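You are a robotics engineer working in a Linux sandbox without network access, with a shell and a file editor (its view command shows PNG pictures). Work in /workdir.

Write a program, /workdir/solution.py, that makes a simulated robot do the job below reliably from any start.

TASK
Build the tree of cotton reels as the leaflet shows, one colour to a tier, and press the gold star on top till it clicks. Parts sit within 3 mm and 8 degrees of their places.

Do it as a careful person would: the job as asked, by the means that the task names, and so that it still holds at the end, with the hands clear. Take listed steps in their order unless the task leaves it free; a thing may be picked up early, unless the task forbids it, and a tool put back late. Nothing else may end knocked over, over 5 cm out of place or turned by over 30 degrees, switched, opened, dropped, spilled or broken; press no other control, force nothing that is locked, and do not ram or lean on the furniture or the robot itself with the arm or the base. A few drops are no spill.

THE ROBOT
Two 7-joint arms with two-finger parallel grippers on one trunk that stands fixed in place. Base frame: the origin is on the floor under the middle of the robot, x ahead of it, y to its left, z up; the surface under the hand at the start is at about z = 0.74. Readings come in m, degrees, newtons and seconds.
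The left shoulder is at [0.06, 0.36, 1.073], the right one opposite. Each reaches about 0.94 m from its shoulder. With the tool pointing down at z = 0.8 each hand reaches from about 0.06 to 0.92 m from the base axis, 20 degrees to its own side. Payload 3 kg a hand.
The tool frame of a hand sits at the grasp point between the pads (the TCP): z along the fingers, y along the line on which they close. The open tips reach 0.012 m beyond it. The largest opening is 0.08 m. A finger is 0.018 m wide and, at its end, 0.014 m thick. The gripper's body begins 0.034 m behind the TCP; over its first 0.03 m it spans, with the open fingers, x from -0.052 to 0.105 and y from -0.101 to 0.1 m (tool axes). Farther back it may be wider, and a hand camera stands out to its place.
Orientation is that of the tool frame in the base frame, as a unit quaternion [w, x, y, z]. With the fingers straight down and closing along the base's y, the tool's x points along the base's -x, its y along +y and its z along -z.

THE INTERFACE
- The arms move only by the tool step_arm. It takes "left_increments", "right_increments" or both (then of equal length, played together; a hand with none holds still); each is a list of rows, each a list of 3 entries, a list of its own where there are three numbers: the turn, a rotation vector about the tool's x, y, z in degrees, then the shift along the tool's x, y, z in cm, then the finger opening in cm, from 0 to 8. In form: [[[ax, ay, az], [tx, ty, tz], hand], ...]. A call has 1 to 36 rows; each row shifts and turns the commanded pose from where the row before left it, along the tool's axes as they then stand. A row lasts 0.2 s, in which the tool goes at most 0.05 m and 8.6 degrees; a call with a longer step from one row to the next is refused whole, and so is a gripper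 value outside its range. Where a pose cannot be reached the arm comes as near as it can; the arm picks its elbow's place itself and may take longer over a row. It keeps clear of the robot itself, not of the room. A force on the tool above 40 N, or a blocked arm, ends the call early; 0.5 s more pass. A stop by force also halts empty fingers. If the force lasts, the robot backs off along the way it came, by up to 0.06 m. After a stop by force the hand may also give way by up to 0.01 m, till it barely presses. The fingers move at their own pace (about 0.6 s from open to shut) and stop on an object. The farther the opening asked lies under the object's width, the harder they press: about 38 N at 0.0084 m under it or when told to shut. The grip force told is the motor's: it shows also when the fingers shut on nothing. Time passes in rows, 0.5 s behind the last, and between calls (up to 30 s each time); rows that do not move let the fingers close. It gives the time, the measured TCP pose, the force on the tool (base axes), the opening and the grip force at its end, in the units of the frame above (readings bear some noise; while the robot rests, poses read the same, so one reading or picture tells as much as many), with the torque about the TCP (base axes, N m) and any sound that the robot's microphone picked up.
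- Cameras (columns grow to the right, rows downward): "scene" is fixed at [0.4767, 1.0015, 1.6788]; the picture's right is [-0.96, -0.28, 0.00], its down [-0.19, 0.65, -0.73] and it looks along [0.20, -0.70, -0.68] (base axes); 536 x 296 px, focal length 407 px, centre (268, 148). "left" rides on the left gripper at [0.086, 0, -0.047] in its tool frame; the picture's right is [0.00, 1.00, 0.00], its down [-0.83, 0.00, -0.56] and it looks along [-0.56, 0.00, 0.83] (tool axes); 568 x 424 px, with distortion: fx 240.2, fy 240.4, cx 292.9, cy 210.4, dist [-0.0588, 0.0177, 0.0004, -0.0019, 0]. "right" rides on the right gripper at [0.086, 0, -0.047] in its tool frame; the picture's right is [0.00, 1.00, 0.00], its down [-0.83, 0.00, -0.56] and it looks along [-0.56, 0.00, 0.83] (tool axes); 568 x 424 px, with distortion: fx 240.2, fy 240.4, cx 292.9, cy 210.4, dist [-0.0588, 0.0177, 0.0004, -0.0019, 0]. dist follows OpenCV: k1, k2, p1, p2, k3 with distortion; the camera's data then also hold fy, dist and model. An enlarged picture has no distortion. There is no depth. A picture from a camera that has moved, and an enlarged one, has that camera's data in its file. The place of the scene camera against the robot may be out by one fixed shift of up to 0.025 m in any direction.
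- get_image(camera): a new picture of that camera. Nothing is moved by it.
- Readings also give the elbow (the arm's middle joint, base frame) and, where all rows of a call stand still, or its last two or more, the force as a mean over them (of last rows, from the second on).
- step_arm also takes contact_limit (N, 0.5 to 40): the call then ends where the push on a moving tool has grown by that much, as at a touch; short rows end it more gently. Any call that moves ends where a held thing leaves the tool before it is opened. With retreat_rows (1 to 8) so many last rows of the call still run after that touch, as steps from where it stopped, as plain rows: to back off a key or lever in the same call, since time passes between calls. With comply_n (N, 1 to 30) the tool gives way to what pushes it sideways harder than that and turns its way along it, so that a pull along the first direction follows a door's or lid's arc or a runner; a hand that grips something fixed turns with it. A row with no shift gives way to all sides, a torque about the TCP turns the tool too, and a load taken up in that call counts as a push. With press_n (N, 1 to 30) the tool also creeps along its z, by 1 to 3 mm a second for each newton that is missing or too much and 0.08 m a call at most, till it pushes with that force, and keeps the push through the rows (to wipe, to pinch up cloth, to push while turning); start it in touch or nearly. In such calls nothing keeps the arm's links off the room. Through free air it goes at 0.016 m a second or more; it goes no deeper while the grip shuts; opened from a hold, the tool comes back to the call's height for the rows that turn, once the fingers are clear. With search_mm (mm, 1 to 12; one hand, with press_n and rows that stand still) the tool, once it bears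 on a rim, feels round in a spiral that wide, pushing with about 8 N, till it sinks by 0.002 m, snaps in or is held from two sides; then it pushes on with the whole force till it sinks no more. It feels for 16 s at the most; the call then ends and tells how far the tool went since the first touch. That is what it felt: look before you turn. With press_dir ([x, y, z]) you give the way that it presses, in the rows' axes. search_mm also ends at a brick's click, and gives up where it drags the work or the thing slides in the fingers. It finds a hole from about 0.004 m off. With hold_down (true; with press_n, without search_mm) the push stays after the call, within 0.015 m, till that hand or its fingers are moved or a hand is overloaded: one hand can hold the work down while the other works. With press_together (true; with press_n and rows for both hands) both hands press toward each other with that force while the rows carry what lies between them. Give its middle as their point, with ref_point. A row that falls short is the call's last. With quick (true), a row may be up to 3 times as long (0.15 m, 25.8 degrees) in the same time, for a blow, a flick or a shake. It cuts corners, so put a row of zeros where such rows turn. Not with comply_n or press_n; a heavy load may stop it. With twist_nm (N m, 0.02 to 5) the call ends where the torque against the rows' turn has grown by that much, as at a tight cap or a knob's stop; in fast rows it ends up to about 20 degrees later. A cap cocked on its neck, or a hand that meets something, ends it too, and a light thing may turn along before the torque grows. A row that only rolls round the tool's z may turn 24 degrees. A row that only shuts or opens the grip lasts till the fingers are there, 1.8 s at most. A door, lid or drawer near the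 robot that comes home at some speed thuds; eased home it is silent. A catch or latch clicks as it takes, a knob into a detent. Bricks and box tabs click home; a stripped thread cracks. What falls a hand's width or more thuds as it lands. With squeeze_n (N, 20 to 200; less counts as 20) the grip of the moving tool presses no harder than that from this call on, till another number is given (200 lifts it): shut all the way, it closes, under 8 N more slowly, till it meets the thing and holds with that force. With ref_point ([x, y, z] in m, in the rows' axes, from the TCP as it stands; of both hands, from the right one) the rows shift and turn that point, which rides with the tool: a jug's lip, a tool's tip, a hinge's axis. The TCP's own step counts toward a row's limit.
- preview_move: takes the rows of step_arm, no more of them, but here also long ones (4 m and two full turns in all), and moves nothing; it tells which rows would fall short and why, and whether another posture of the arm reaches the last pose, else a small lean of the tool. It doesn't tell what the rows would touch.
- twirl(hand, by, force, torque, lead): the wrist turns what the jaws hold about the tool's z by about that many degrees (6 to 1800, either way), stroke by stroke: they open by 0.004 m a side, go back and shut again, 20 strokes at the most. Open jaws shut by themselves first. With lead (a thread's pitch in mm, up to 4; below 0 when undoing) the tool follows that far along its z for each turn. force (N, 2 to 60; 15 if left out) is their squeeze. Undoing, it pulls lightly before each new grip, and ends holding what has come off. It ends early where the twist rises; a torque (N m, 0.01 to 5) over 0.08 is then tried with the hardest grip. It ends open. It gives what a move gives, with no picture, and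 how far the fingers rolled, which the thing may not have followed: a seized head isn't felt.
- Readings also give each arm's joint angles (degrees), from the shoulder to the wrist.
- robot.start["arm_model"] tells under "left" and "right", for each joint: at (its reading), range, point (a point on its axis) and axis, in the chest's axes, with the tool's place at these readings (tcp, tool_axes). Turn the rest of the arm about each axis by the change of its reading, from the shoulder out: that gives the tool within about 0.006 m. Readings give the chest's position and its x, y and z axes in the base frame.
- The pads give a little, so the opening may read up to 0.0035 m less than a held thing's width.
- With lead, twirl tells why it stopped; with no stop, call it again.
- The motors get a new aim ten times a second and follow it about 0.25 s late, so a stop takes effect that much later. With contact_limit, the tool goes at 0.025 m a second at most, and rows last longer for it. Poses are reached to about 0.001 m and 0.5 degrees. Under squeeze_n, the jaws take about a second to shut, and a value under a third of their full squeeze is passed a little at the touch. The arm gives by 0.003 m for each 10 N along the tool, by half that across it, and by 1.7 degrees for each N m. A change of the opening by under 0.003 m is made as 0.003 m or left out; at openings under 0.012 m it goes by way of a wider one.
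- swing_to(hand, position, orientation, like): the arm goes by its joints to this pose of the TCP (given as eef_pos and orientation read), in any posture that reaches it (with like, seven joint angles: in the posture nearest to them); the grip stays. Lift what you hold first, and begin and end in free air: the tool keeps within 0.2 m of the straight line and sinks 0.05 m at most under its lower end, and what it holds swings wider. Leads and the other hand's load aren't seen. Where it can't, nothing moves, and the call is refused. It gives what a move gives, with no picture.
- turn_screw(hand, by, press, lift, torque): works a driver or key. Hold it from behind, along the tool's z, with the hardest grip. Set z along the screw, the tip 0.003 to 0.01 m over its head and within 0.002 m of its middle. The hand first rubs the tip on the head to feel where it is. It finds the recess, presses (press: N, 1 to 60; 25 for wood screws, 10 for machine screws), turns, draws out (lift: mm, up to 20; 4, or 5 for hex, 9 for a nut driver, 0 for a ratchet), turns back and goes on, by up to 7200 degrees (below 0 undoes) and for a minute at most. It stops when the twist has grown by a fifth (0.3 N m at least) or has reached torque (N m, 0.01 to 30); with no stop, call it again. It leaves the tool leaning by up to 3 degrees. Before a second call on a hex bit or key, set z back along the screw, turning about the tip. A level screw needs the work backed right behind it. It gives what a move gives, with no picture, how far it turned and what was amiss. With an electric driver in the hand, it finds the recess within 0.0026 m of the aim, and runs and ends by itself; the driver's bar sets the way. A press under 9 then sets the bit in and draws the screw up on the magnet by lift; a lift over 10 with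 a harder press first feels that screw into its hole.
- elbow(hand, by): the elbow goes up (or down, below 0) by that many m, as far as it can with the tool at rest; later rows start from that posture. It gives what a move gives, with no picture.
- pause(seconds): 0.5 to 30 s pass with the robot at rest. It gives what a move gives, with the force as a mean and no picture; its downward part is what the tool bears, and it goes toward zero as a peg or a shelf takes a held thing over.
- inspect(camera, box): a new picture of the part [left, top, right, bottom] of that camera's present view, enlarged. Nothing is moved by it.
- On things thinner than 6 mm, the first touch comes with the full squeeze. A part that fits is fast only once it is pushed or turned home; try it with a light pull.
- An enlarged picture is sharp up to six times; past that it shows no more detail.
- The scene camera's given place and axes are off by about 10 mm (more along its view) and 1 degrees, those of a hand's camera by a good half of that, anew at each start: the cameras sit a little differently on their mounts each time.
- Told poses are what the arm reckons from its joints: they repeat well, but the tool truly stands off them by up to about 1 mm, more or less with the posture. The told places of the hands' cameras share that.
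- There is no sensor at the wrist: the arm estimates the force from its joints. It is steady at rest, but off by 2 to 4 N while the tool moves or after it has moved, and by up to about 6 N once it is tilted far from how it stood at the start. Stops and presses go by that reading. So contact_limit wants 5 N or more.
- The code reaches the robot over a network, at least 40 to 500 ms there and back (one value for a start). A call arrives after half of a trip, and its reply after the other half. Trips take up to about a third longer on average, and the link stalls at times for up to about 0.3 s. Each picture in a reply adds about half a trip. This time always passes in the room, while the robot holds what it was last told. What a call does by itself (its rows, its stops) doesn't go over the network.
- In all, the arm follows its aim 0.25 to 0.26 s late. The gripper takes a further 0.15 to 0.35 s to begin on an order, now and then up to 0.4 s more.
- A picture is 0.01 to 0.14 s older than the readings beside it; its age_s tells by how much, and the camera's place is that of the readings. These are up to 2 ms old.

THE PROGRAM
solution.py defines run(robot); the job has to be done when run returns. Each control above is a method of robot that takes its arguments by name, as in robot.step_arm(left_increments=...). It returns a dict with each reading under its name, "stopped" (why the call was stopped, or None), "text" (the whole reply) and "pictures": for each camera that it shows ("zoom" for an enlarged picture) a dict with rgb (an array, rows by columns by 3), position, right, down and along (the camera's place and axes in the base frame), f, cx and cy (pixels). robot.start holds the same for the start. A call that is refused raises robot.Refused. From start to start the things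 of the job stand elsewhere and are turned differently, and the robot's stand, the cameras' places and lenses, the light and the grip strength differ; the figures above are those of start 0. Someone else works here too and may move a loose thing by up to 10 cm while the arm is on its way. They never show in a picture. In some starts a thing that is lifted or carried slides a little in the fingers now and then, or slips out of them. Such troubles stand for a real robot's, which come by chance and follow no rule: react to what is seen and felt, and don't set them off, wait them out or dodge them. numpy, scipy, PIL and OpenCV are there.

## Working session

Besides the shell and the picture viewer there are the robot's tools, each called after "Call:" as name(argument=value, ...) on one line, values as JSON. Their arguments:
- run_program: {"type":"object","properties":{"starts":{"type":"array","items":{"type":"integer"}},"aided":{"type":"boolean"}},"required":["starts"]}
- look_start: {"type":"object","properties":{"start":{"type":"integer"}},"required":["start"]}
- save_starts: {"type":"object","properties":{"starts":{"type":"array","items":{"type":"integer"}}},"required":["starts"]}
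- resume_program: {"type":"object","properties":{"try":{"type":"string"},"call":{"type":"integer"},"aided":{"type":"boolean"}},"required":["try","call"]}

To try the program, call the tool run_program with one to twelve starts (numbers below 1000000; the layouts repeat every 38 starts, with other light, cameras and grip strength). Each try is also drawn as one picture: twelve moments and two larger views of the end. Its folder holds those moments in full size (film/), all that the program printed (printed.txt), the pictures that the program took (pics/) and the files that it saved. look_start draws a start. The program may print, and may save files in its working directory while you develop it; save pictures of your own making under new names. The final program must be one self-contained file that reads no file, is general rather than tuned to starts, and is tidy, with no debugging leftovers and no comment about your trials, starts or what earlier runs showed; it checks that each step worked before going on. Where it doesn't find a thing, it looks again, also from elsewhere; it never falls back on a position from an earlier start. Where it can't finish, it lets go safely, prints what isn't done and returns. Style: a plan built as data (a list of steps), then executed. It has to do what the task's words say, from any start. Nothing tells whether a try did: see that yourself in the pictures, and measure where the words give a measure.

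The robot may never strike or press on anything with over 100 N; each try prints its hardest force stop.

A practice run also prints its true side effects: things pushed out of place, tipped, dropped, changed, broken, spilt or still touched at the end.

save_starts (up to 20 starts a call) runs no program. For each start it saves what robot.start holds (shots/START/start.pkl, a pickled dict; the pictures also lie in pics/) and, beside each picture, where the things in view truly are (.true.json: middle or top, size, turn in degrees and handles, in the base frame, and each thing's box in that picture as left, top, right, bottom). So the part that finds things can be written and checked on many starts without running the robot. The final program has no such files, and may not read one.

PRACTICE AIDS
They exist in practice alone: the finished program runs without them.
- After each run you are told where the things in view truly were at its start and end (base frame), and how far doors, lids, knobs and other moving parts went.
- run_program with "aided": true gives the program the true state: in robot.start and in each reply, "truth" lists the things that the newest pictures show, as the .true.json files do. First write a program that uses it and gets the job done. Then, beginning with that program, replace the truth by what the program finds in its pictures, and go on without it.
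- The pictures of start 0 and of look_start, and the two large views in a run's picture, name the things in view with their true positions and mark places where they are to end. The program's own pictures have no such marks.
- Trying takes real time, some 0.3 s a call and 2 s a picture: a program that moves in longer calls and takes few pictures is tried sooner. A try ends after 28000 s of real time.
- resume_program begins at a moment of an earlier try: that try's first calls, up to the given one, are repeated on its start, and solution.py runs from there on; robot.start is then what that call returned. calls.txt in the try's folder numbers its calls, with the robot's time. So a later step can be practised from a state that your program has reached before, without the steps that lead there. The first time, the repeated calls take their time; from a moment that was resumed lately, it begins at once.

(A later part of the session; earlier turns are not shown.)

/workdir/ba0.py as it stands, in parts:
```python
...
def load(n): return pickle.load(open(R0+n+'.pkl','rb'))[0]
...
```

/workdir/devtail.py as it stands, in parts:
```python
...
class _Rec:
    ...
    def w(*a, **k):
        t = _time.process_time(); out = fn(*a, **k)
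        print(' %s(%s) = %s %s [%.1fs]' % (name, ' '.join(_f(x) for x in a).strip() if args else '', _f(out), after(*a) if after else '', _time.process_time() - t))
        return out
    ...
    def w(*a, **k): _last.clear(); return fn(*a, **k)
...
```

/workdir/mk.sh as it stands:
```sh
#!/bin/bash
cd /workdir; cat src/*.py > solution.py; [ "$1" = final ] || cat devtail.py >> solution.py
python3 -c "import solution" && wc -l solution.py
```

```bash
cd /workdir && cat src/80_job.py devtail.py dev.py resume.py
```

```text
# ---------------------------------------------------------------------------------------------
# The job
# ---------------------------------------------------------------------------------------------

ATTEMPTS = 12
TOUCH, BUMP = 7.0, 10.0
FIRM_IN_FINGERS, FIRM = 18.0, 36.0


def socket_pose(disc, socket, base):
    """Where a part ends that goes on that peg of the disc, or on its post."""
    at = (disc.shape.deck + POST_HEIGHT) * UP if socket == POST else disc.shape.pegs[socket]
    return upright(*disc.pose.apply(at), base.pose.yaw)


class Builder:
    def __init__(self, robot):
        self.scene = Scene(robot)
        self.clicked = False

    # The steps of the plan

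    def get_bearings(self):
        scene = self.scene
        scene.find_base()
        for hand in scene.hands:
            scene.calibrate(hand)
        scene.bare[:] = False
        scene.survey()

    def fit_part(self, shape, disc_shape, socket):
        """Takes a loose part of that shape and seats it, by way of a free spot if it has to."""
        disc = self.scene.disc(disc_shape)
        for _ in range(ATTEMPTS):
            try:
                goal = socket_pose(disc, socket, self.scene.tree[0])
                carry = self.choose_carry(shape, goal)
                self.pick(carry)
                if carry.goal is not goal:
                    self.set_down(carry.hand, carry.goal)
                    continue
                self.seat(carry.hand, disc, socket)
                self.leave_seated(carry.hand, disc, socket)
                return
            except Trouble as trouble:
                print(f"Trying again: {trouble}")
                self.free_hand()
        raise Trouble(f"no {shape.name} could be seated")

    def true_up(self, shape):
        """Turns a tier by the tip of its post until it lines up with the base."""
        scene, tier = self.scene, self.scene.disc(shape)
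        for _ in range(5):
            scene.locate_tree()
            error = wrap(scene.tree[0].pose.yaw - tier.pose.yaw, shape.period)
            if abs(error) < 1.2:
                return
            tip, opening = tier.pose.apply((shape.height + 0.004) * UP), 2 * POST_RADIUS + RELEASE_GAP
            hand = min(scene.hands, key=lambda hand: apart(hand.shoulder, tip))
            grasp = Stance(tip, hand.heading(tip), 0.0)
            self.close_in(hand, grasp, opening)
            hand.set_opening(0.0)
            hand.move(replace(hand.aim, yaw=hand.aim.yaw + error))
            scene.move_disc(tier, tier.pose @ upright(0, 0, 0, error))
            self.let_go(hand)
        raise Trouble(f"the {shape.name} does not line up with the base")

    def press_star(self):
        """Unless it has clicked already, pushes the star home with the fingertips on its two level arms."""
        scene, star = self.scene, self.scene.tree[-1]
        for _ in range(3):
            if self.clicked:
                return
            arms = star.pose.apply((STAR.grip_heights[0] + 0.012) * UP)
            hand = min(scene.hands, key=lambda hand: apart(hand.shoulder, arms))
            hand.opening = 0.024
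            over = scene.above(hand, Stance(arms, wrap(star.pose.yaw, 180), 0.0))
            scene.travel(hand, over)
            hand.trim(over, 0.0005)
            hand.lower(hand.pose.p[2] - arms[2] + 0.02, FIRM, shift=0.002)
            self.listen(hand)
            hand.move(over)
        if not self.clicked:
            raise Trouble("the star does not click")

    def stand_clear(self):
        self.scene.park()

    # Choosing

    def choose_carry(self, shape, goal):
        """The easiest way to get a part of that shape to the goal, or nearer to it, after a fresh look."""
        scene = self.scene
        for swing in (0.0, 40.0, -40.0):
            if not any(part.shape is shape for part in scene.loose):
                scene.survey(swing)
        parts = [part for part in scene.loose if part.shape is shape]
        if not parts:
            raise Trouble(f"no {shape.name} is to be seen")
        first = min(parts, key=lambda part: apart(part.middle, goal.p) + self.crowding(part))
        scene.look_round(first.middle)
        parts = sorted((part for part in scene.loose if part.shape is shape), key=lambda part: apart(part.middle, first.middle))
        if not parts or apart(parts[0].middle, first.middle) > 0.14:
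            raise Trouble(f"the {shape.name} has gone from its place")
        best = self.carry_to(parts[0], goal)
        if best.cost > 3.5:
            relayed = self.relay(parts[0], goal)
            best = relayed if relayed.cost < best.cost else best
        if best is NO_CARRY:
            raise Trouble(f"neither hand can get at the {shape.name}")
        return best

    def crowding(self, part):
        return sum(max(0.0, 0.045 + other.shape.radius - apart(part.middle, other.middle)) * 5 for other in self.scene.others(part))

    def carry_to(self, part, goal, ground=None):
        scene = self.scene
        ground, own = ground or scene.ground(without=part), Ground(scene.table, [part], np.ones(MAP_SIZE, bool))
        any_turn = not part.shape.period
        return min((best_carry(hand, part, grasps(hand, part, ground, own), goal, ground, any_turn) for hand in scene.hands),
                   key=lambda carry: carry.cost)

    def free_spots(self, shape, near, ground):
        """Places on the bare table with room for a part of that shape, the roomy ones near that point first."""
        room, points = ground.free_radius()[::5, ::5] - shape.radius, map_points(self.scene.table)[::5, ::5]
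        rank = np.linalg.norm((points - near)[..., :2], axis=-1) - 3 * np.minimum(room, 0.04)
        spots, hull = [], cv2.convexHull(np.float32(self.scene.stood))
        for point in points[room > 0.012][np.argsort(rank[room > 0.012])]:
            inside = cv2.pointPolygonTest(hull, point[:2].tolist(), True) >= shape.radius - REEL_RADIUS
            if inside and all(apart(point, spot) > 0.04 for spot in spots):
                spots.append(point)
                yield upright(*point, self.scene.tree[0].pose.yaw)

    def relay(self, part, goal):
        """A carry to a free spot, from which the part can be taken on to the goal."""
        scene = self.scene
        ground, best = scene.ground(without=part), NO_CARRY
        between = (goal.p + part.middle + np.mean([hand.shoulder for hand in scene.hands], axis=0) * 0.5) / 2.5
        for spot in islice(self.free_spots(part.shape, between, ground), 10):
            onward = self.carry_to(Part(part.shape, spot), goal, ground)
            if onward.cost + 1.0 < best.cost and apart(spot.p, part.middle) > 0.03:
                first = self.carry_to(part, spot, ground)
                cost = max(first.cost, onward.cost + 1.0)
                best = first._replace(cost=cost) if cost < best.cost else best
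            if best.cost < 3.0:
                break
        return best

    # Handling

    def close_in(self, hand, grasp, opening):
        """Brings the open fingers down to the grasp."""
        hand.opening = opening
        over = self.scene.above(hand, grasp)
        self.scene.travel(hand, over)
        hand.trim(over, 0.0007)
        if hand.lower(over.p[2] - grasp.p[2], BUMP) and hand.pose.p[2] > grasp.p[2] + 0.003:
            raise Trouble("something is in the way of the fingers")

    def pick(self, carry):
        scene, hand, part = self.scene, carry.hand, carry.part
        hand.opening = part.shape.grip_width + GRIP_GAP
        scene.travel(hand, scene.above(hand, carry.grasp))
        seen = self.look_at(hand, part)
        if seen.score < GOOD_FIT:
            raise Trouble(f"the {part.shape.name} is no longer where it was")
        turned = wrap(seen.pose.yaw - part.pose.yaw) if part.shape is STAR else 0.0
        grasp = Stance(carry.grasp.p + (seen.pose.p - part.pose.p) * [1, 1, 0], carry.grasp.yaw + turned, carry.grasp.tilt)
        part.pose = seen.pose
        self.close_in(hand, grasp, hand.opening)
        hand.set_opening(0.0)
        if abs(hand.width - part.shape.grip_width + 0.001) > 0.003:
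            raise Trouble(f"the fingers have not closed on the {part.shape.name}")
        seen = self.look_at(hand, part)
        scene.loose.remove(part)
        hand.held = Part(part.shape, hand.pose.inverse() @ (seen.pose if seen.score > 0.3 else part.pose))

    def look_at(self, hand, part):
        view = hand.look(np.vstack([part.corners, part.pose.apply(circle(part.shape.radius + 0.006))]))
        return fit_on_ground(view, part, self.scene.others(part) + hand.in_the_way())

    def placing(self, hand, goal, keep_yaw=False):
        """The best stance in which the hand can put what it holds on the goal."""
        any_turn = not hand.held.shape.period
        options = placings(hand, hand.held.shape, hand.held.pose, goal, self.scene.ground(), any_turn)
        stance = best_placing(options, hand.aim.yaw, any_turn and not keep_yaw)[1]
        if stance is None:
            raise Trouble(f"the {hand.held.shape.name} cannot be put there as it sits in the fingers")
        return stance

    def take_aim(self, hand, disc, socket):
        """Looks at the held part and at the disc from close by. Gives the stance that seats the part."""
        scene = self.scene
        for _ in range(4):
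            place = self.placing(hand, socket_pose(disc, socket, scene.tree[0]))
            scene.travel(hand, scene.sight(hand, place, disc))
            scene.check_grip(hand)
            if not scene.follow_disc(hand.look(disc.corners), hand, disc):
                scene.locate_tree()
                continue
            place = self.placing(hand, socket_pose(disc, socket, scene.tree[0]), keep_yaw=True)
            if abs(place.yaw - hand.aim.yaw) < 10 and abs(place.tilt - hand.aim.tilt) < 3:
                return place
        raise Trouble("the part cannot be lined up with its place")

    def seat(self, hand, disc, socket):
        """Lowers the held part over its peg or post, feeling for the hole if it has to."""
        entry = SPIGOT_HEIGHT if socket == POST else PEG_HEIGHT
        for attempt in range(4):
            place = self.take_aim(hand, disc, socket)
            over = self.scene.above(hand, place)
            self.scene.travel(hand, over)
            hand.heard = ""
            if not hand.lower(over.p[2] - place.p[2] - entry - 0.004, BUMP):
                hand.trim(place, 0.00035)
                hand.lower(entry + 0.01, TOUCH, shift=0.003)
                if attempt and entry - 0.003 < hand.pose.p[2] - place.p[2] < entry + 0.003:
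                    hand.feel_for_hole()
                if 0.003 < hand.pose.p[2] - place.p[2] < entry - 0.002 and hand.held.shape is not STAR:
                    hand.lower(hand.pose.p[2] - place.p[2] + 0.006, TOUCH, shift=0.003)
                if hand.held.shape is STAR and hand.pose.p[2] - place.p[2] < entry - 0.003:
                    self.listen(hand)
                    if not self.clicked:
                        hand.lower(hand.pose.p[2] - place.p[2] + 0.008, FIRM_IN_FINGERS, shift=0.002)
                    self.listen(hand)
                    return
                if hand.pose.p[2] - place.p[2] < 0.003:
                    return
            hand.move(hand.aim.at_least(over.p[2]))
        raise Trouble(f"the {hand.held.shape.name} does not go down over its place")

    def listen(self, hand):
        self.clicked |= "snap" in hand.heard or "click" in hand.heard

    def let_go(self, hand):
        """Opens the fingers and lifts them clear."""
        hand.ease()
        hand.set_opening(hand.width + RELEASE_GAP)
        hand.held = None
        hand.move(hand.drawn_in(self.scene.above(hand, hand.aim)))

    def leave_seated(self, hand, disc, socket):
        """Lets go of the seated part and looks whether it has stayed in its place."""
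        goal = socket_pose(disc, socket, self.scene.tree[0])
        part = Part(hand.held.shape, upright(*goal.p, hand.in_the_way()[1].pose.yaw), on=disc)
        self.scene.tree.append(part)
        self.let_go(hand)
        seen = self.look_at(hand, part)
        if part.shape is not STAR and (seen.score < GOOD_FIT or np.linalg.norm(seen.pose.p - goal.p) > 0.004):
            self.scene.tree.remove(part)
            raise Trouble(f"the {part.shape.name} has not stayed in its place")
        part.pose = upright(*goal.p, seen.pose.yaw)

    def set_down(self, hand, spot):
        """Stands the held part on a free spot of the table."""
        scene = self.scene
        scene.travel(hand, scene.above(hand, self.placing(hand, spot)))
        scene.check_grip(hand)
        place = self.placing(hand, spot)
        scene.travel(hand, scene.above(hand, place))
        if not hand.lower(hand.aim.p[2] - place.p[2] - 0.006, BUMP):
            hand.lower(0.014, TOUCH, shift=0.003)
        if hand.pose.p[2] > place.p[2] + 0.005:
            raise Trouble("the spot is not free")
        scene.loose.append(Part(hand.held.shape, spot))
        self.let_go(hand)

    def free_hand(self):
        """After a mishap, leaves the working hand empty and clear of everything."""
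        scene, hand = self.scene, self.scene.active
        if hand.held and hand.width > hand.held.shape.grip_width / 3:
            hand.move(hand.drawn_in(scene.above(hand, hand.aim)))
            for spot in islice(self.free_spots(hand.held.shape, hand.pose.p, scene.ground()), 30):
                try:
                    return self.set_down(hand, spot)
                except Trouble:
                    if hand.width < hand.held.shape.grip_width / 3:
                        break
        hand.held = None
        self.let_go(hand)


Step = namedtuple("Step", "text action details")


def make_plan():
    plan = [Step("find the base and the parts", Builder.get_bearings, ())]
    for disc, reel, cover in LEAFLET:
        far_first = sorted(range(len(disc.pegs)), key=lambda peg: -disc.pegs[peg][0])
        plan += [Step(f"put {reel.name} {number} of {len(far_first)} on the {disc.name}", Builder.fit_part, (reel, disc, peg))
                 for number, peg in enumerate(far_first, 1)]
        if disc is not BASE:
            plan.append(Step(f"see that the {disc.name} is still lined up", Builder.true_up, (disc,)))
        plan.append(Step(f"put the {cover.name} on the post of the {disc.name}", Builder.fit_part, (cover, disc, POST)))
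        if cover is not STAR:
            plan.append(Step(f"line the {cover.name} up with the base", Builder.true_up, (cover,)))
    return plan + [Step("press the star till it clicks", Builder.press_star, ()),
                   Step("take the hands clear", Builder.stand_clear, ())]


def run(robot):
    builder, plan = Builder(robot), make_plan()
    for number, step in enumerate(plan):
        try:
            step.action(builder, *step.details)
        except (Trouble, robot.Refused) as trouble:
            print(f"Stopped: {trouble}")
            print("Not done: " + "; ".join(later.text for later in plan[number:]))
            with suppress(Trouble, robot.Refused):
                builder.free_hand()
                builder.stand_clear()
            return
        print(f"Done: {step.text}")


# ======================= development logging (not part of the final program) =======================
import time as _time, pickle as _pickle, traceback as _tb
np.set_printoptions(precision=4, suppress=True, linewidth=200)
_n = [0]; _log = []; _B = [None]
class _Rec:
    def __init__(s, r): s.r = r; s.start = r.start; s.Refused = r.Refused
    def __getattr__(s, name):
        def call(**kw):
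            out = getattr(s.r, name)(**kw); _n[0] += 1
            pics = {k: dict(v, rgb=cv2.imencode('.png', v['rgb'])[1]) for k, v in (out.get('pictures') or {}).items()}
            _log.append((name, kw, dict(out, pictures=pics)))
            if name == 'step_arm':
                h = 'left' if 'left_increments' in kw else 'right'
                extra = [l[:150] for l in out['text'].split('\n') if not l.startswith(('left_', 'right_', 'clock', 'chest', 'left joints', 'right joints'))]
                print('   #%d t%.1f %s rows %d %s -> %s F%s w%.4f q%s %s' % (_n[0], out['clock'], h[0], len(kw[h + '_increments']), {k: v for k, v in kw.items() if 'incr' not in k and k != 'press_dir'} or '', out[h + '_eef_pos'], out[h + '_force'], out[h + '_gripper_width'], [round(q) for q in out[h + '_joint angles']], extra or ''))
            elif name == 'swing_to':
                print('   #%d t%.1f swing_to %s %s q%s' % (_n[0], out['clock'], kw['hand'], out[kw['hand'] + '_eef_pos'], out[kw['hand'] + '_joint angles']), out['stopped'] or '')
            elif name != 'pause':
                print('   #%d t%.1f %s %s' % (_n[0], out.get('clock', 0), name, {k: v for k, v in kw.items() if 'incr' not in k}))
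            return out
        return call
def _f(x):
    if isinstance(x, Part): return '<%s %s>' % (x.shape.name, _f(x.pose))
    if isinstance(x, Pose): return '%s y%.1f l%.1f' % (x.p, x.yaw, x.lean)
    if isinstance(x, Stance): return 'St(%s y%.1f t%.1f)' % (x.p, x.yaw, x.tilt)
    if isinstance(x, Fit): return 'Fit(%s s%.2f)' % (_f(x.pose), x.score)
    if isinstance(x, Carry): return 'Carry(%.2f %s %s %s -> %s)' % (x.cost, _f(x.hand), _f(x.part), _f(x.grasp), _f(x.goal))
    if isinstance(x, (Hand, Shape)): return x.name
    if isinstance(x, (View, Scene, Builder, Ground)): return ''
    if isinstance(x, (list, tuple)): return '[' + ', '.join(_f(y) for y in x) + ']'
    if isinstance(x, float): return '%.4g' % x
    return str(x)
def _trace(owner, name, args=True, after=None):
    fn = owner[name] if isinstance(owner, dict) else getattr(owner, name)
    def w(*a, **k):
        t = _time.process_time(); out = fn(*a, **k)
        print(' %s(%s) = %s %s [%.1fs]' % (name, ' '.join(_f(x) for x in a).strip() if args else '', _f(out), after(*a) if after else '', _time.process_time() - t))
        return out
    if isinstance(owner, dict): owner[name] = w
    else: setattr(owner, name, w)
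_fit0 = fit; _last = []
def fit(*a, **k):
    out = _fit0(*a, **k); _last.append(out); return out
def _fits(*a):
    s = ' '.join(_f(x) for x in _last[-13:]); _last.clear(); return s
def _grip(sc, h):
    best = max(_last, key=lambda f: f.score); s = 'scores %s held %s' % ([round(f.score, 2) for f in _last], _f(h.held)); _last.clear(); return s
def _clear(owner, name):
    fn = getattr(owner, name)
    def w(*a, **k): _last.clear(); return fn(*a, **k)
    setattr(owner, name, w)
def _scores(view, shapes, centre, radius, known, *a):
    return ''
_fp0 = find_parts
def find_parts(*a, **k):
    _last.clear(); out = _fp0(*a, **k)
    sc = {id(f.pose): f.score for f in _last}
    print(' find_parts: ' + ' '.join('<%s %s y%.0f l%.0f s%.2f>' % (p.shape.name, p.pose.p.round(3), p.pose.yaw, p.pose.lean, sc.get(id(p.pose), -1)) for p in out)); return out
_trace(globals(), 'solve_mount', False)
_trace(Scene, 'calibrate', after=lambda s, h: (h.mount, h.cast))
_trace(Scene, 'follow_disc', after=_fits); _clear(Scene, 'follow_disc')
_trace(Scene, 'check_grip', after=_grip); _clear(Scene, 'check_grip')
_trace(Scene, 'sight', False)
for _name in ('choose_carry', 'look_at', 'take_aim', 'relay'): _trace(Builder, _name)
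_trace(Builder, 'pick', False, after=lambda b, c: _f(c.hand.held))
_trace(Scene, 'survey', after=lambda s, *a: (_f(s.loose), cv2.imwrite('bare%d.png' % _n[0], (s.bare * 128 + s.ground().covered * 127).astype(np.uint8))))
_run0 = run
def run(robot):
    try: _run0(_Rec(robot))
    except Exception: print(_tb.format_exc())
    finally:
        _pickle.dump((robot.start, _log), open('log.pkl', 'wb')); print('calls', _n[0], 'cpu', _time.process_time())
import glob,pickle,types,sys
def source(upto='99'):
    return ''.join(open(f).read() for f in sorted(glob.glob('/workdir/src/*.py')) if f.split('/')[-1][:2]<=upto)
def module(upto='99'):
    m=types.ModuleType('sol');sys.modules['sol']=m
    open('/tmp/sol_dev.py','w').write(source(upto))
    exec(compile(source(upto),'/tmp/sol_dev.py','exec'),m.__dict__);return m
def pk(run,n): return pickle.load(open(glob.glob(f'/workdir/runs/{run:03d}_*')[0]+f'/{n}.pkl','rb'))
import numpy as np,cv2
PAL=np.array([[200,200,200],[200,140,60],[0,160,0],[220,0,0],[255,255,0]],np.float32)
def classes(v): return np.clip(np.tensordot(v.shares,PAL,(0,0)),0,255).astype(np.uint8)[...,::-1].copy()
def bright(v): return (255*(np.clip(v.smooth[...,::-1],0,255)/255.)**0.6).astype(np.uint8).copy()
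def overlay(S,v,parts,im=None,col=(255,255,0)):
    im=bright(v) if im is None else im
    d=S.draw(v,parts,np.array([0,0]),v.size);k=d.colour+10*d.owner
    e=np.zeros(k.shape,bool);e[1:]|=k[1:]!=k[:-1];e[:,1:]|=k[:,1:]!=k[:,:-1]
    im[e]=(im[e]*0.4+np.array(col)*0.6);return im

def undist(p):
    if 'dist' not in p: return p
    K=np.array([[p['f'],0,p['cx']-.5],[0,p['fy'],p['cy']-.5],[0,0,1]]);K2=K.copy();K2[1,1]=p['f']
    m=cv2.initUndistortRectifyMap(K,np.array(p['dist']),None,K2,p['rgb'].shape[1::-1],cv2.CV_32FC1)
    return dict(p,rgb=cv2.remap(p['rgb'],*m,cv2.INTER_CUBIC))
def sub(p,a,b):
    p=glob.glob(f'/workdir/src/{p}*')[0] if p[:2].isdigit() else p
    s=open(p).read();assert s.count(a)==1,(p,a,s.count(a));open(p,'w').write(s.replace(a,b))
def folder(run,start='*'): return glob.glob(f'/workdir/runs/{run:03d}_start{start}')[0]
def log(run,start='*'):
    st,L=pickle.load(open(folder(run,start)+'/log.pkl','rb'));return st,[None]+L
def mounts(run,start='*'):
    import re
    out={}
    for l in open(folder(run,start)+'/printed.txt'):
        m=re.match(r' calibrate\((\w+)\) = None (\(.*\)) \[',l)
        if m: out[m[1]]=eval(m[2],{'array':np.array})
    return out
def pic(L,n):
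    p=next(iter(L[n][2]['pictures'].values()));return dict(p,rgb=cv2.imdecode(p['rgb'],1))
"""resume.py RUN START CALL [script.py]: builds solution.py that goes on from that call of that try."""
import sys,pickle,base64,zlib,types,io,contextlib,copy,subprocess,os
import numpy as np,cv2
from dev import *
run,start,N=int(sys.argv[1]),sys.argv[2],int(sys.argv[3])
st,L=log(run,start)
src=open(folder(run,start)+'/solution.py').read().split('# ======================= development logging')[0]
m=types.ModuleType('old');sys.modules['old']=m;exec(compile(src,'old','exec'),m.__dict__)
class Stop(BaseException): pass
B=[];init=m.Builder.__init__
def hook(self,r): B.append(self);init(self,r)
m.Builder.__init__=hook
class Fake:
    start=st;n=0
    class Refused(Exception): pass
    def __getattr__(s,name):
        def call(**kw):
            s.n+=1;e=L[s.n];assert e[0]==name,(s.n,name,e[0])
            if s.n==N: raise Stop
            return dict(e[2],pictures={k:dict(p,rgb=cv2.imdecode(p['rgb'],1)) for k,p in e[2]['pictures'].items()})
        return call
out=io.StringIO()
try:
    with contextlib.redirect_stdout(out): m.run(Fake())
except Stop: pass
sc=B[0].scene
P=lambda p:p and (p.shape.name,p.pose.p,p.pose.R)
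T=lambda s:(s.p,s.yaw,s.tilt)
state=dict(start={k:v for k,v in st.items() if k!='pictures'},pics={h:dict(st['pictures'][h],rgb=cv2.imencode('.jpg',st['pictures'][h]['rgb'])[1]) for h in ('left','right')},
  step=out.getvalue().count('Done:'),table=sc.table,bare=sc.bare,stood=list(sc.stood),tree=[P(p) for p in sc.tree],loose=[P(p) for p in sc.loose],active=sc.hands.index(sc.active),
  hands=[dict(mount=h.mount,cast=h.cast,table_tint=h.table_tint,opening=h.opening,held=P(h.held),aim=T(h.aim),commanded=(h.commanded.p,h.commanded.R)) for h in sc.hands])
print('step',state['step'],'tree',len(sc.tree),'loose',len(sc.loose),'held',[h['held'] and h['held'][0] for h in state['hands']],L[N][0],L[N][2].get('stopped'))
blob=base64.b64encode(zlib.compress(pickle.dumps(state))).decode()
script=open(sys.argv[4]).read() if len(sys.argv)>4 else 'def script(builder, robot):\n    pass\n'
subprocess.run(['./mk.sh'])
open('solution.py','a').write(f'''
_STATE = {blob!r}
import base64 as _b64, zlib as _z
{script}
_init0, _plan0 = Builder.__init__, make_plan
def _init(self, robot):
    S = _pickle.loads(_z.decompress(_b64.b64decode(_STATE))); now = robot.start
    robot.start = dict(S['start'], pictures={{h: dict(p, rgb=cv2.imdecode(p['rgb'], 1)) for h, p in S['pics'].items()}})
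    _init0(self, robot); sc = self.scene
    shapes = {{s.name: s for s in (BASE, *KIT)}}
    P = lambda p: p and Part(shapes[p[0]], Pose(p[1], p[2]))
    sc.table, sc.bare, sc.stood = S['table'], S['bare'], S['stood']
    sc.tree, sc.loose, sc.active = [P(p) for p in S['tree']], [P(p) for p in S['loose']], sc.hands[S['active']]
    for h, s in zip(sc.hands, S['hands']):
        h.mount, h.cast, h.table_tint, h.opening, h.held = s['mount'], s['cast'], s['table_tint'], s['opening'], P(s['held'])
        h.aim, h.commanded, h.reading = Stance(*s['aim']), Pose(*s['commanded']), now
    if now.get('stopped'): sc.active.resync()
    self._step = S['step']; _B[0] = self
    self._more = script(self, robot)
def make_plan():
    b = _B[0]
    return [] if b._more is False else _plan0()[b._step:][:b._more]
Builder.__init__ = _init
''')
subprocess.run(['python3','-c','import solution'])
```

```bash
cd /workdir && ls runs && python3 - <<'E'
import pickle,numpy as np,re,collections
from dev import *
P=pickle.load(open('runs/014_start4/prev.pkl','rb'))
print(len(P))
for r in P[:3]: print(r)
c=collections.Counter()
for spot,yaw,tilt,wl,wo,text in P:
    ok='every row is in reach' in text
    pred=all(w[0]<=0.712 and -200<=w[1]<=95 and w[2]>=3 for w in (wl,))
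    c[pred,ok]+=1
    if pred and not ok: print(np.round(spot,2),yaw,tilt,np.round(wl,2),np.round(wo,2),text[:250].replace('\n',' '))
print(c)
E
```

```text
003_start0
004_start0
005_start0
006_start0
007_start0
008_start0
009_start0
010_start0
011_start0
012_start1
012_start2
012_start3
012_start4
013_start4
014_start4
239
((0.6, 0.36), -210, -55, (np.float64(0.39229212886918025), np.float64(-359.6641303358723), np.float64(-27.215414155673283)), (np.float64(0.36121188483006783), np.float64(-355.41076260244813), np.float64(-22.43671044649368)), 'every row is in reach')
((0.6, 0.36), -210, -42, (np.float64(0.39435841673905536), np.float64(-357.4685385284861), np.float64(-19.52643266025466)), (np.float64(0.36707266190370313), np.float64(-349.0843844789289), np.float64(-12.351222707072283)), 'every row is in reach')
((0.6, 0.36), -210, -25, (np.float64(0.40809676400114764), np.float64(-341.2610525684046), np.float64(-4.191320550136464)), (np.float64(0.3890571116402413), np.float64(-310.17142991097194), np.float64(4.716711071010836)), 'every row is in reach')
[ 0.7  -0.08] -180 -42 [  0.62 -55.81  10.33] [  0.6  -65.97  14.51] left hand would fall short: row 3 (row 3: the arm is stretched; short by 0.006 m and 19.0 degrees; another posture of the arm reaches the last pose)
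[ 0.7  -0.08] -150 -55 [  0.66 -50.94  34.96] [  0.64 -54.57  37.03] left hand would fall short: row 2, 3, 4, 5, 6, 7 (row 2: the arm is stretched; short by 0.005 m and 11.0 degrees; another posture of the arm reaches the last pose)
[ 0.7  -0.08] -150 -42 [  0.66 -63.13  39.36] [  0.65 -67.4   42.18] left hand would fall short: row 2, 3, 4, 5, 6 (row 2: the arm is stretched; short by 0.002 m and 3.0 degrees; another posture of the arm reaches the last pose)
[ 0.7  -0.08] -120 -25 [  0.71 -67.34  59.23] [  0.7  -68.78  60.5 ] left hand would fall short: row 4, 5, 6 (row 4: the arm is stretched; short by 0.004 m and 6.0 degrees; another posture of the arm reaches the last pose)
[ 0.7  -0.08] 60 -42 [ 0.7  62.37 56.37] [ 0.69 64.18 57.42] left hand would fall short: row 2, 3, 4, 5, 6, 7, 8 (row 2: the arm is stretched; short by 0.002 m and 4.0 degrees; another posture of the arm reaches the last pose)
[ 0.7  -0.08] 90 -55 [ 0.64 47.12 24.4 ] [ 0.62 51.68 27.02] left hand would fall short: row 2, 3, 4, 5, 6 (row 2: the arm is stretched; short by 0.005 m and 10.0 degrees; another posture of the arm reaches the last pose)
[ 0.7  -0.08] 90 -42 [ 0.64 62.73 30.68] [ 0.63 68.27 34.06] left hand would fall short: row 3, 4, 5 (row 3: the arm is stretched; short by 0.007 m and 18.0 degrees; another posture of the arm reaches the last pose)
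[0.85 0.3 ] -150 -42 [  0.63 -61.73  12.4 ] [  0.62 -71.16  16.33] left hand would fall short: row 2, 3, 4, 5 (row 2: the arm is stretched; short by 0.007 m and 21.0 degrees; another posture of the arm reaches the last pose)
[0.85 0.3 ] -150 -25 [   0.65 -114.42   28.95] [   0.64 -119.11   33.06] left hand would fall short: row 2, 3, 4 (row 2: the arm is stretched; short by 0.003 m and 6.0 degrees; another posture of the arm reaches the last pose)
[0.85 0.3 ] -120 -55 [  0.67 -54.54  36.39] [  0.66 -57.65  38.19] left hand would fall short: row 1, 2, 3, 4, 5, 6, 7, 8, 9 (row 1: the arm is stretched; short by 0.003 m and 6.0 degrees; another posture of the arm reaches the last pose)
[0.85 0.3 ] -120 -42 [  0.67 -66.78  41.18] [  0.66 -70.45  43.68] left hand would fall short: row 1, 2, 3, 4, 5, 6, 7, 8 (row 1: the arm is stretched; short by 0.002 m and 3.0 degrees; another posture of the arm reaches the last pose)
[0.85 0.3 ] -120 -25 [  0.68 -88.44  46.31] [  0.67 -91.17  49.19] left hand would fall short: row 2, 3, 4, 5 (row 2: the arm is stretched; short by 0.003 m and 7.0 degrees; another posture of the arm reaches the last pose)
[0.85 0.3 ] 90 -25 [ 0.71 75.36 57.82] [ 0.7  76.69 59.11] left hand would fall short: row 2, 3, 4, 5, 6, 7 (row 2: the arm is stretched; short by 0.003 m and 6.0 degrees; another posture of the arm reaches the last pose)
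[0.85 0.3 ] 120 -55 [ 0.66 50.88 26.3 ] [ 0.64 54.95 28.67] left hand would fall short: row 1, 2, 3, 4, 5, 6, 7, 8 (row 1: the arm is stretched; short by 0.003 m and 6.0 degrees; another posture of the arm reaches the last pose)
[0.85 0.3 ] 120 -42 [ 0.66 66.74 32.89] [ 0.64 71.59 35.95] left hand would fall short: row 2, 3, 4, 5, 6, 7 (row 2: the arm is stretched; short by 0.007 m and 18.0 degrees; another posture of the arm reaches the last pose)
[0.85 0.3 ] 120 -25 [ 0.67 94.79 41.19] [ 0.66 98.07 44.53] left hand would fall short: row 2, 3, 4, 5 (row 2: the arm is stretched; short by 0.003 m and 8.0 degrees; another posture of the arm reaches the last pose)
Counter({(True, True): 136, (False, True): 70, (False, False): 17, (True, False): 16})
```

```bash
cd /workdir && awk '/^def script/,/^_init0/' runs/014_start4/solution.py
```

```text
def script(builder, robot):
    sc = builder.scene; h = sc.active
    h.held = None; h.set_opening(0.05); res = []
    for spot in ((0.60, 0.36), (0.72, 0.33), (0.62, 0.05), (0.70, -0.08), (0.85, 0.3)):
        sc.park()
        sc.travel(h, h.drawn_in(Stance(np.array([*spot, 0.90]), h.heading(np.array([*spot, 0])), 0.0)))
        for yaw in range(-210, 121, 30):
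            for tilt in (-55, -42, -25, 22, 33):
                over = Stance(np.array([*spot, 0.85]), yaw, tilt); low = over.shifted(-0.075 * UP)
                w = h.wrist(low)
                if w[0] > 0.73: continue
                way = [Stance(h.aim.p + s * (over.p - h.aim.p), h.aim.yaw + s * (yaw - h.aim.yaw), s * tilt) for s in np.linspace(0, 1, 9)[1:]] + [low]
                rows, at = [], h.commanded
                for s in way:
                    step, at = at.inverse() @ s.pose, s.pose
                    rows.append([Rotation.from_matrix(step.R).as_rotvec(degrees=True).tolist(), (100 * step.p).tolist(), 5])
                out = robot.r.preview_move(left_increments=rows)
                res.append((spot, yaw, tilt, w, h.wrist(over), out['text']))
    _pickle.dump(res, open('prev.pkl', 'wb'))
    print(res[0][-1], res[-1][-1], list(out))
    return False

_init0, _plan0 = Builder.__init__, make_plan
```

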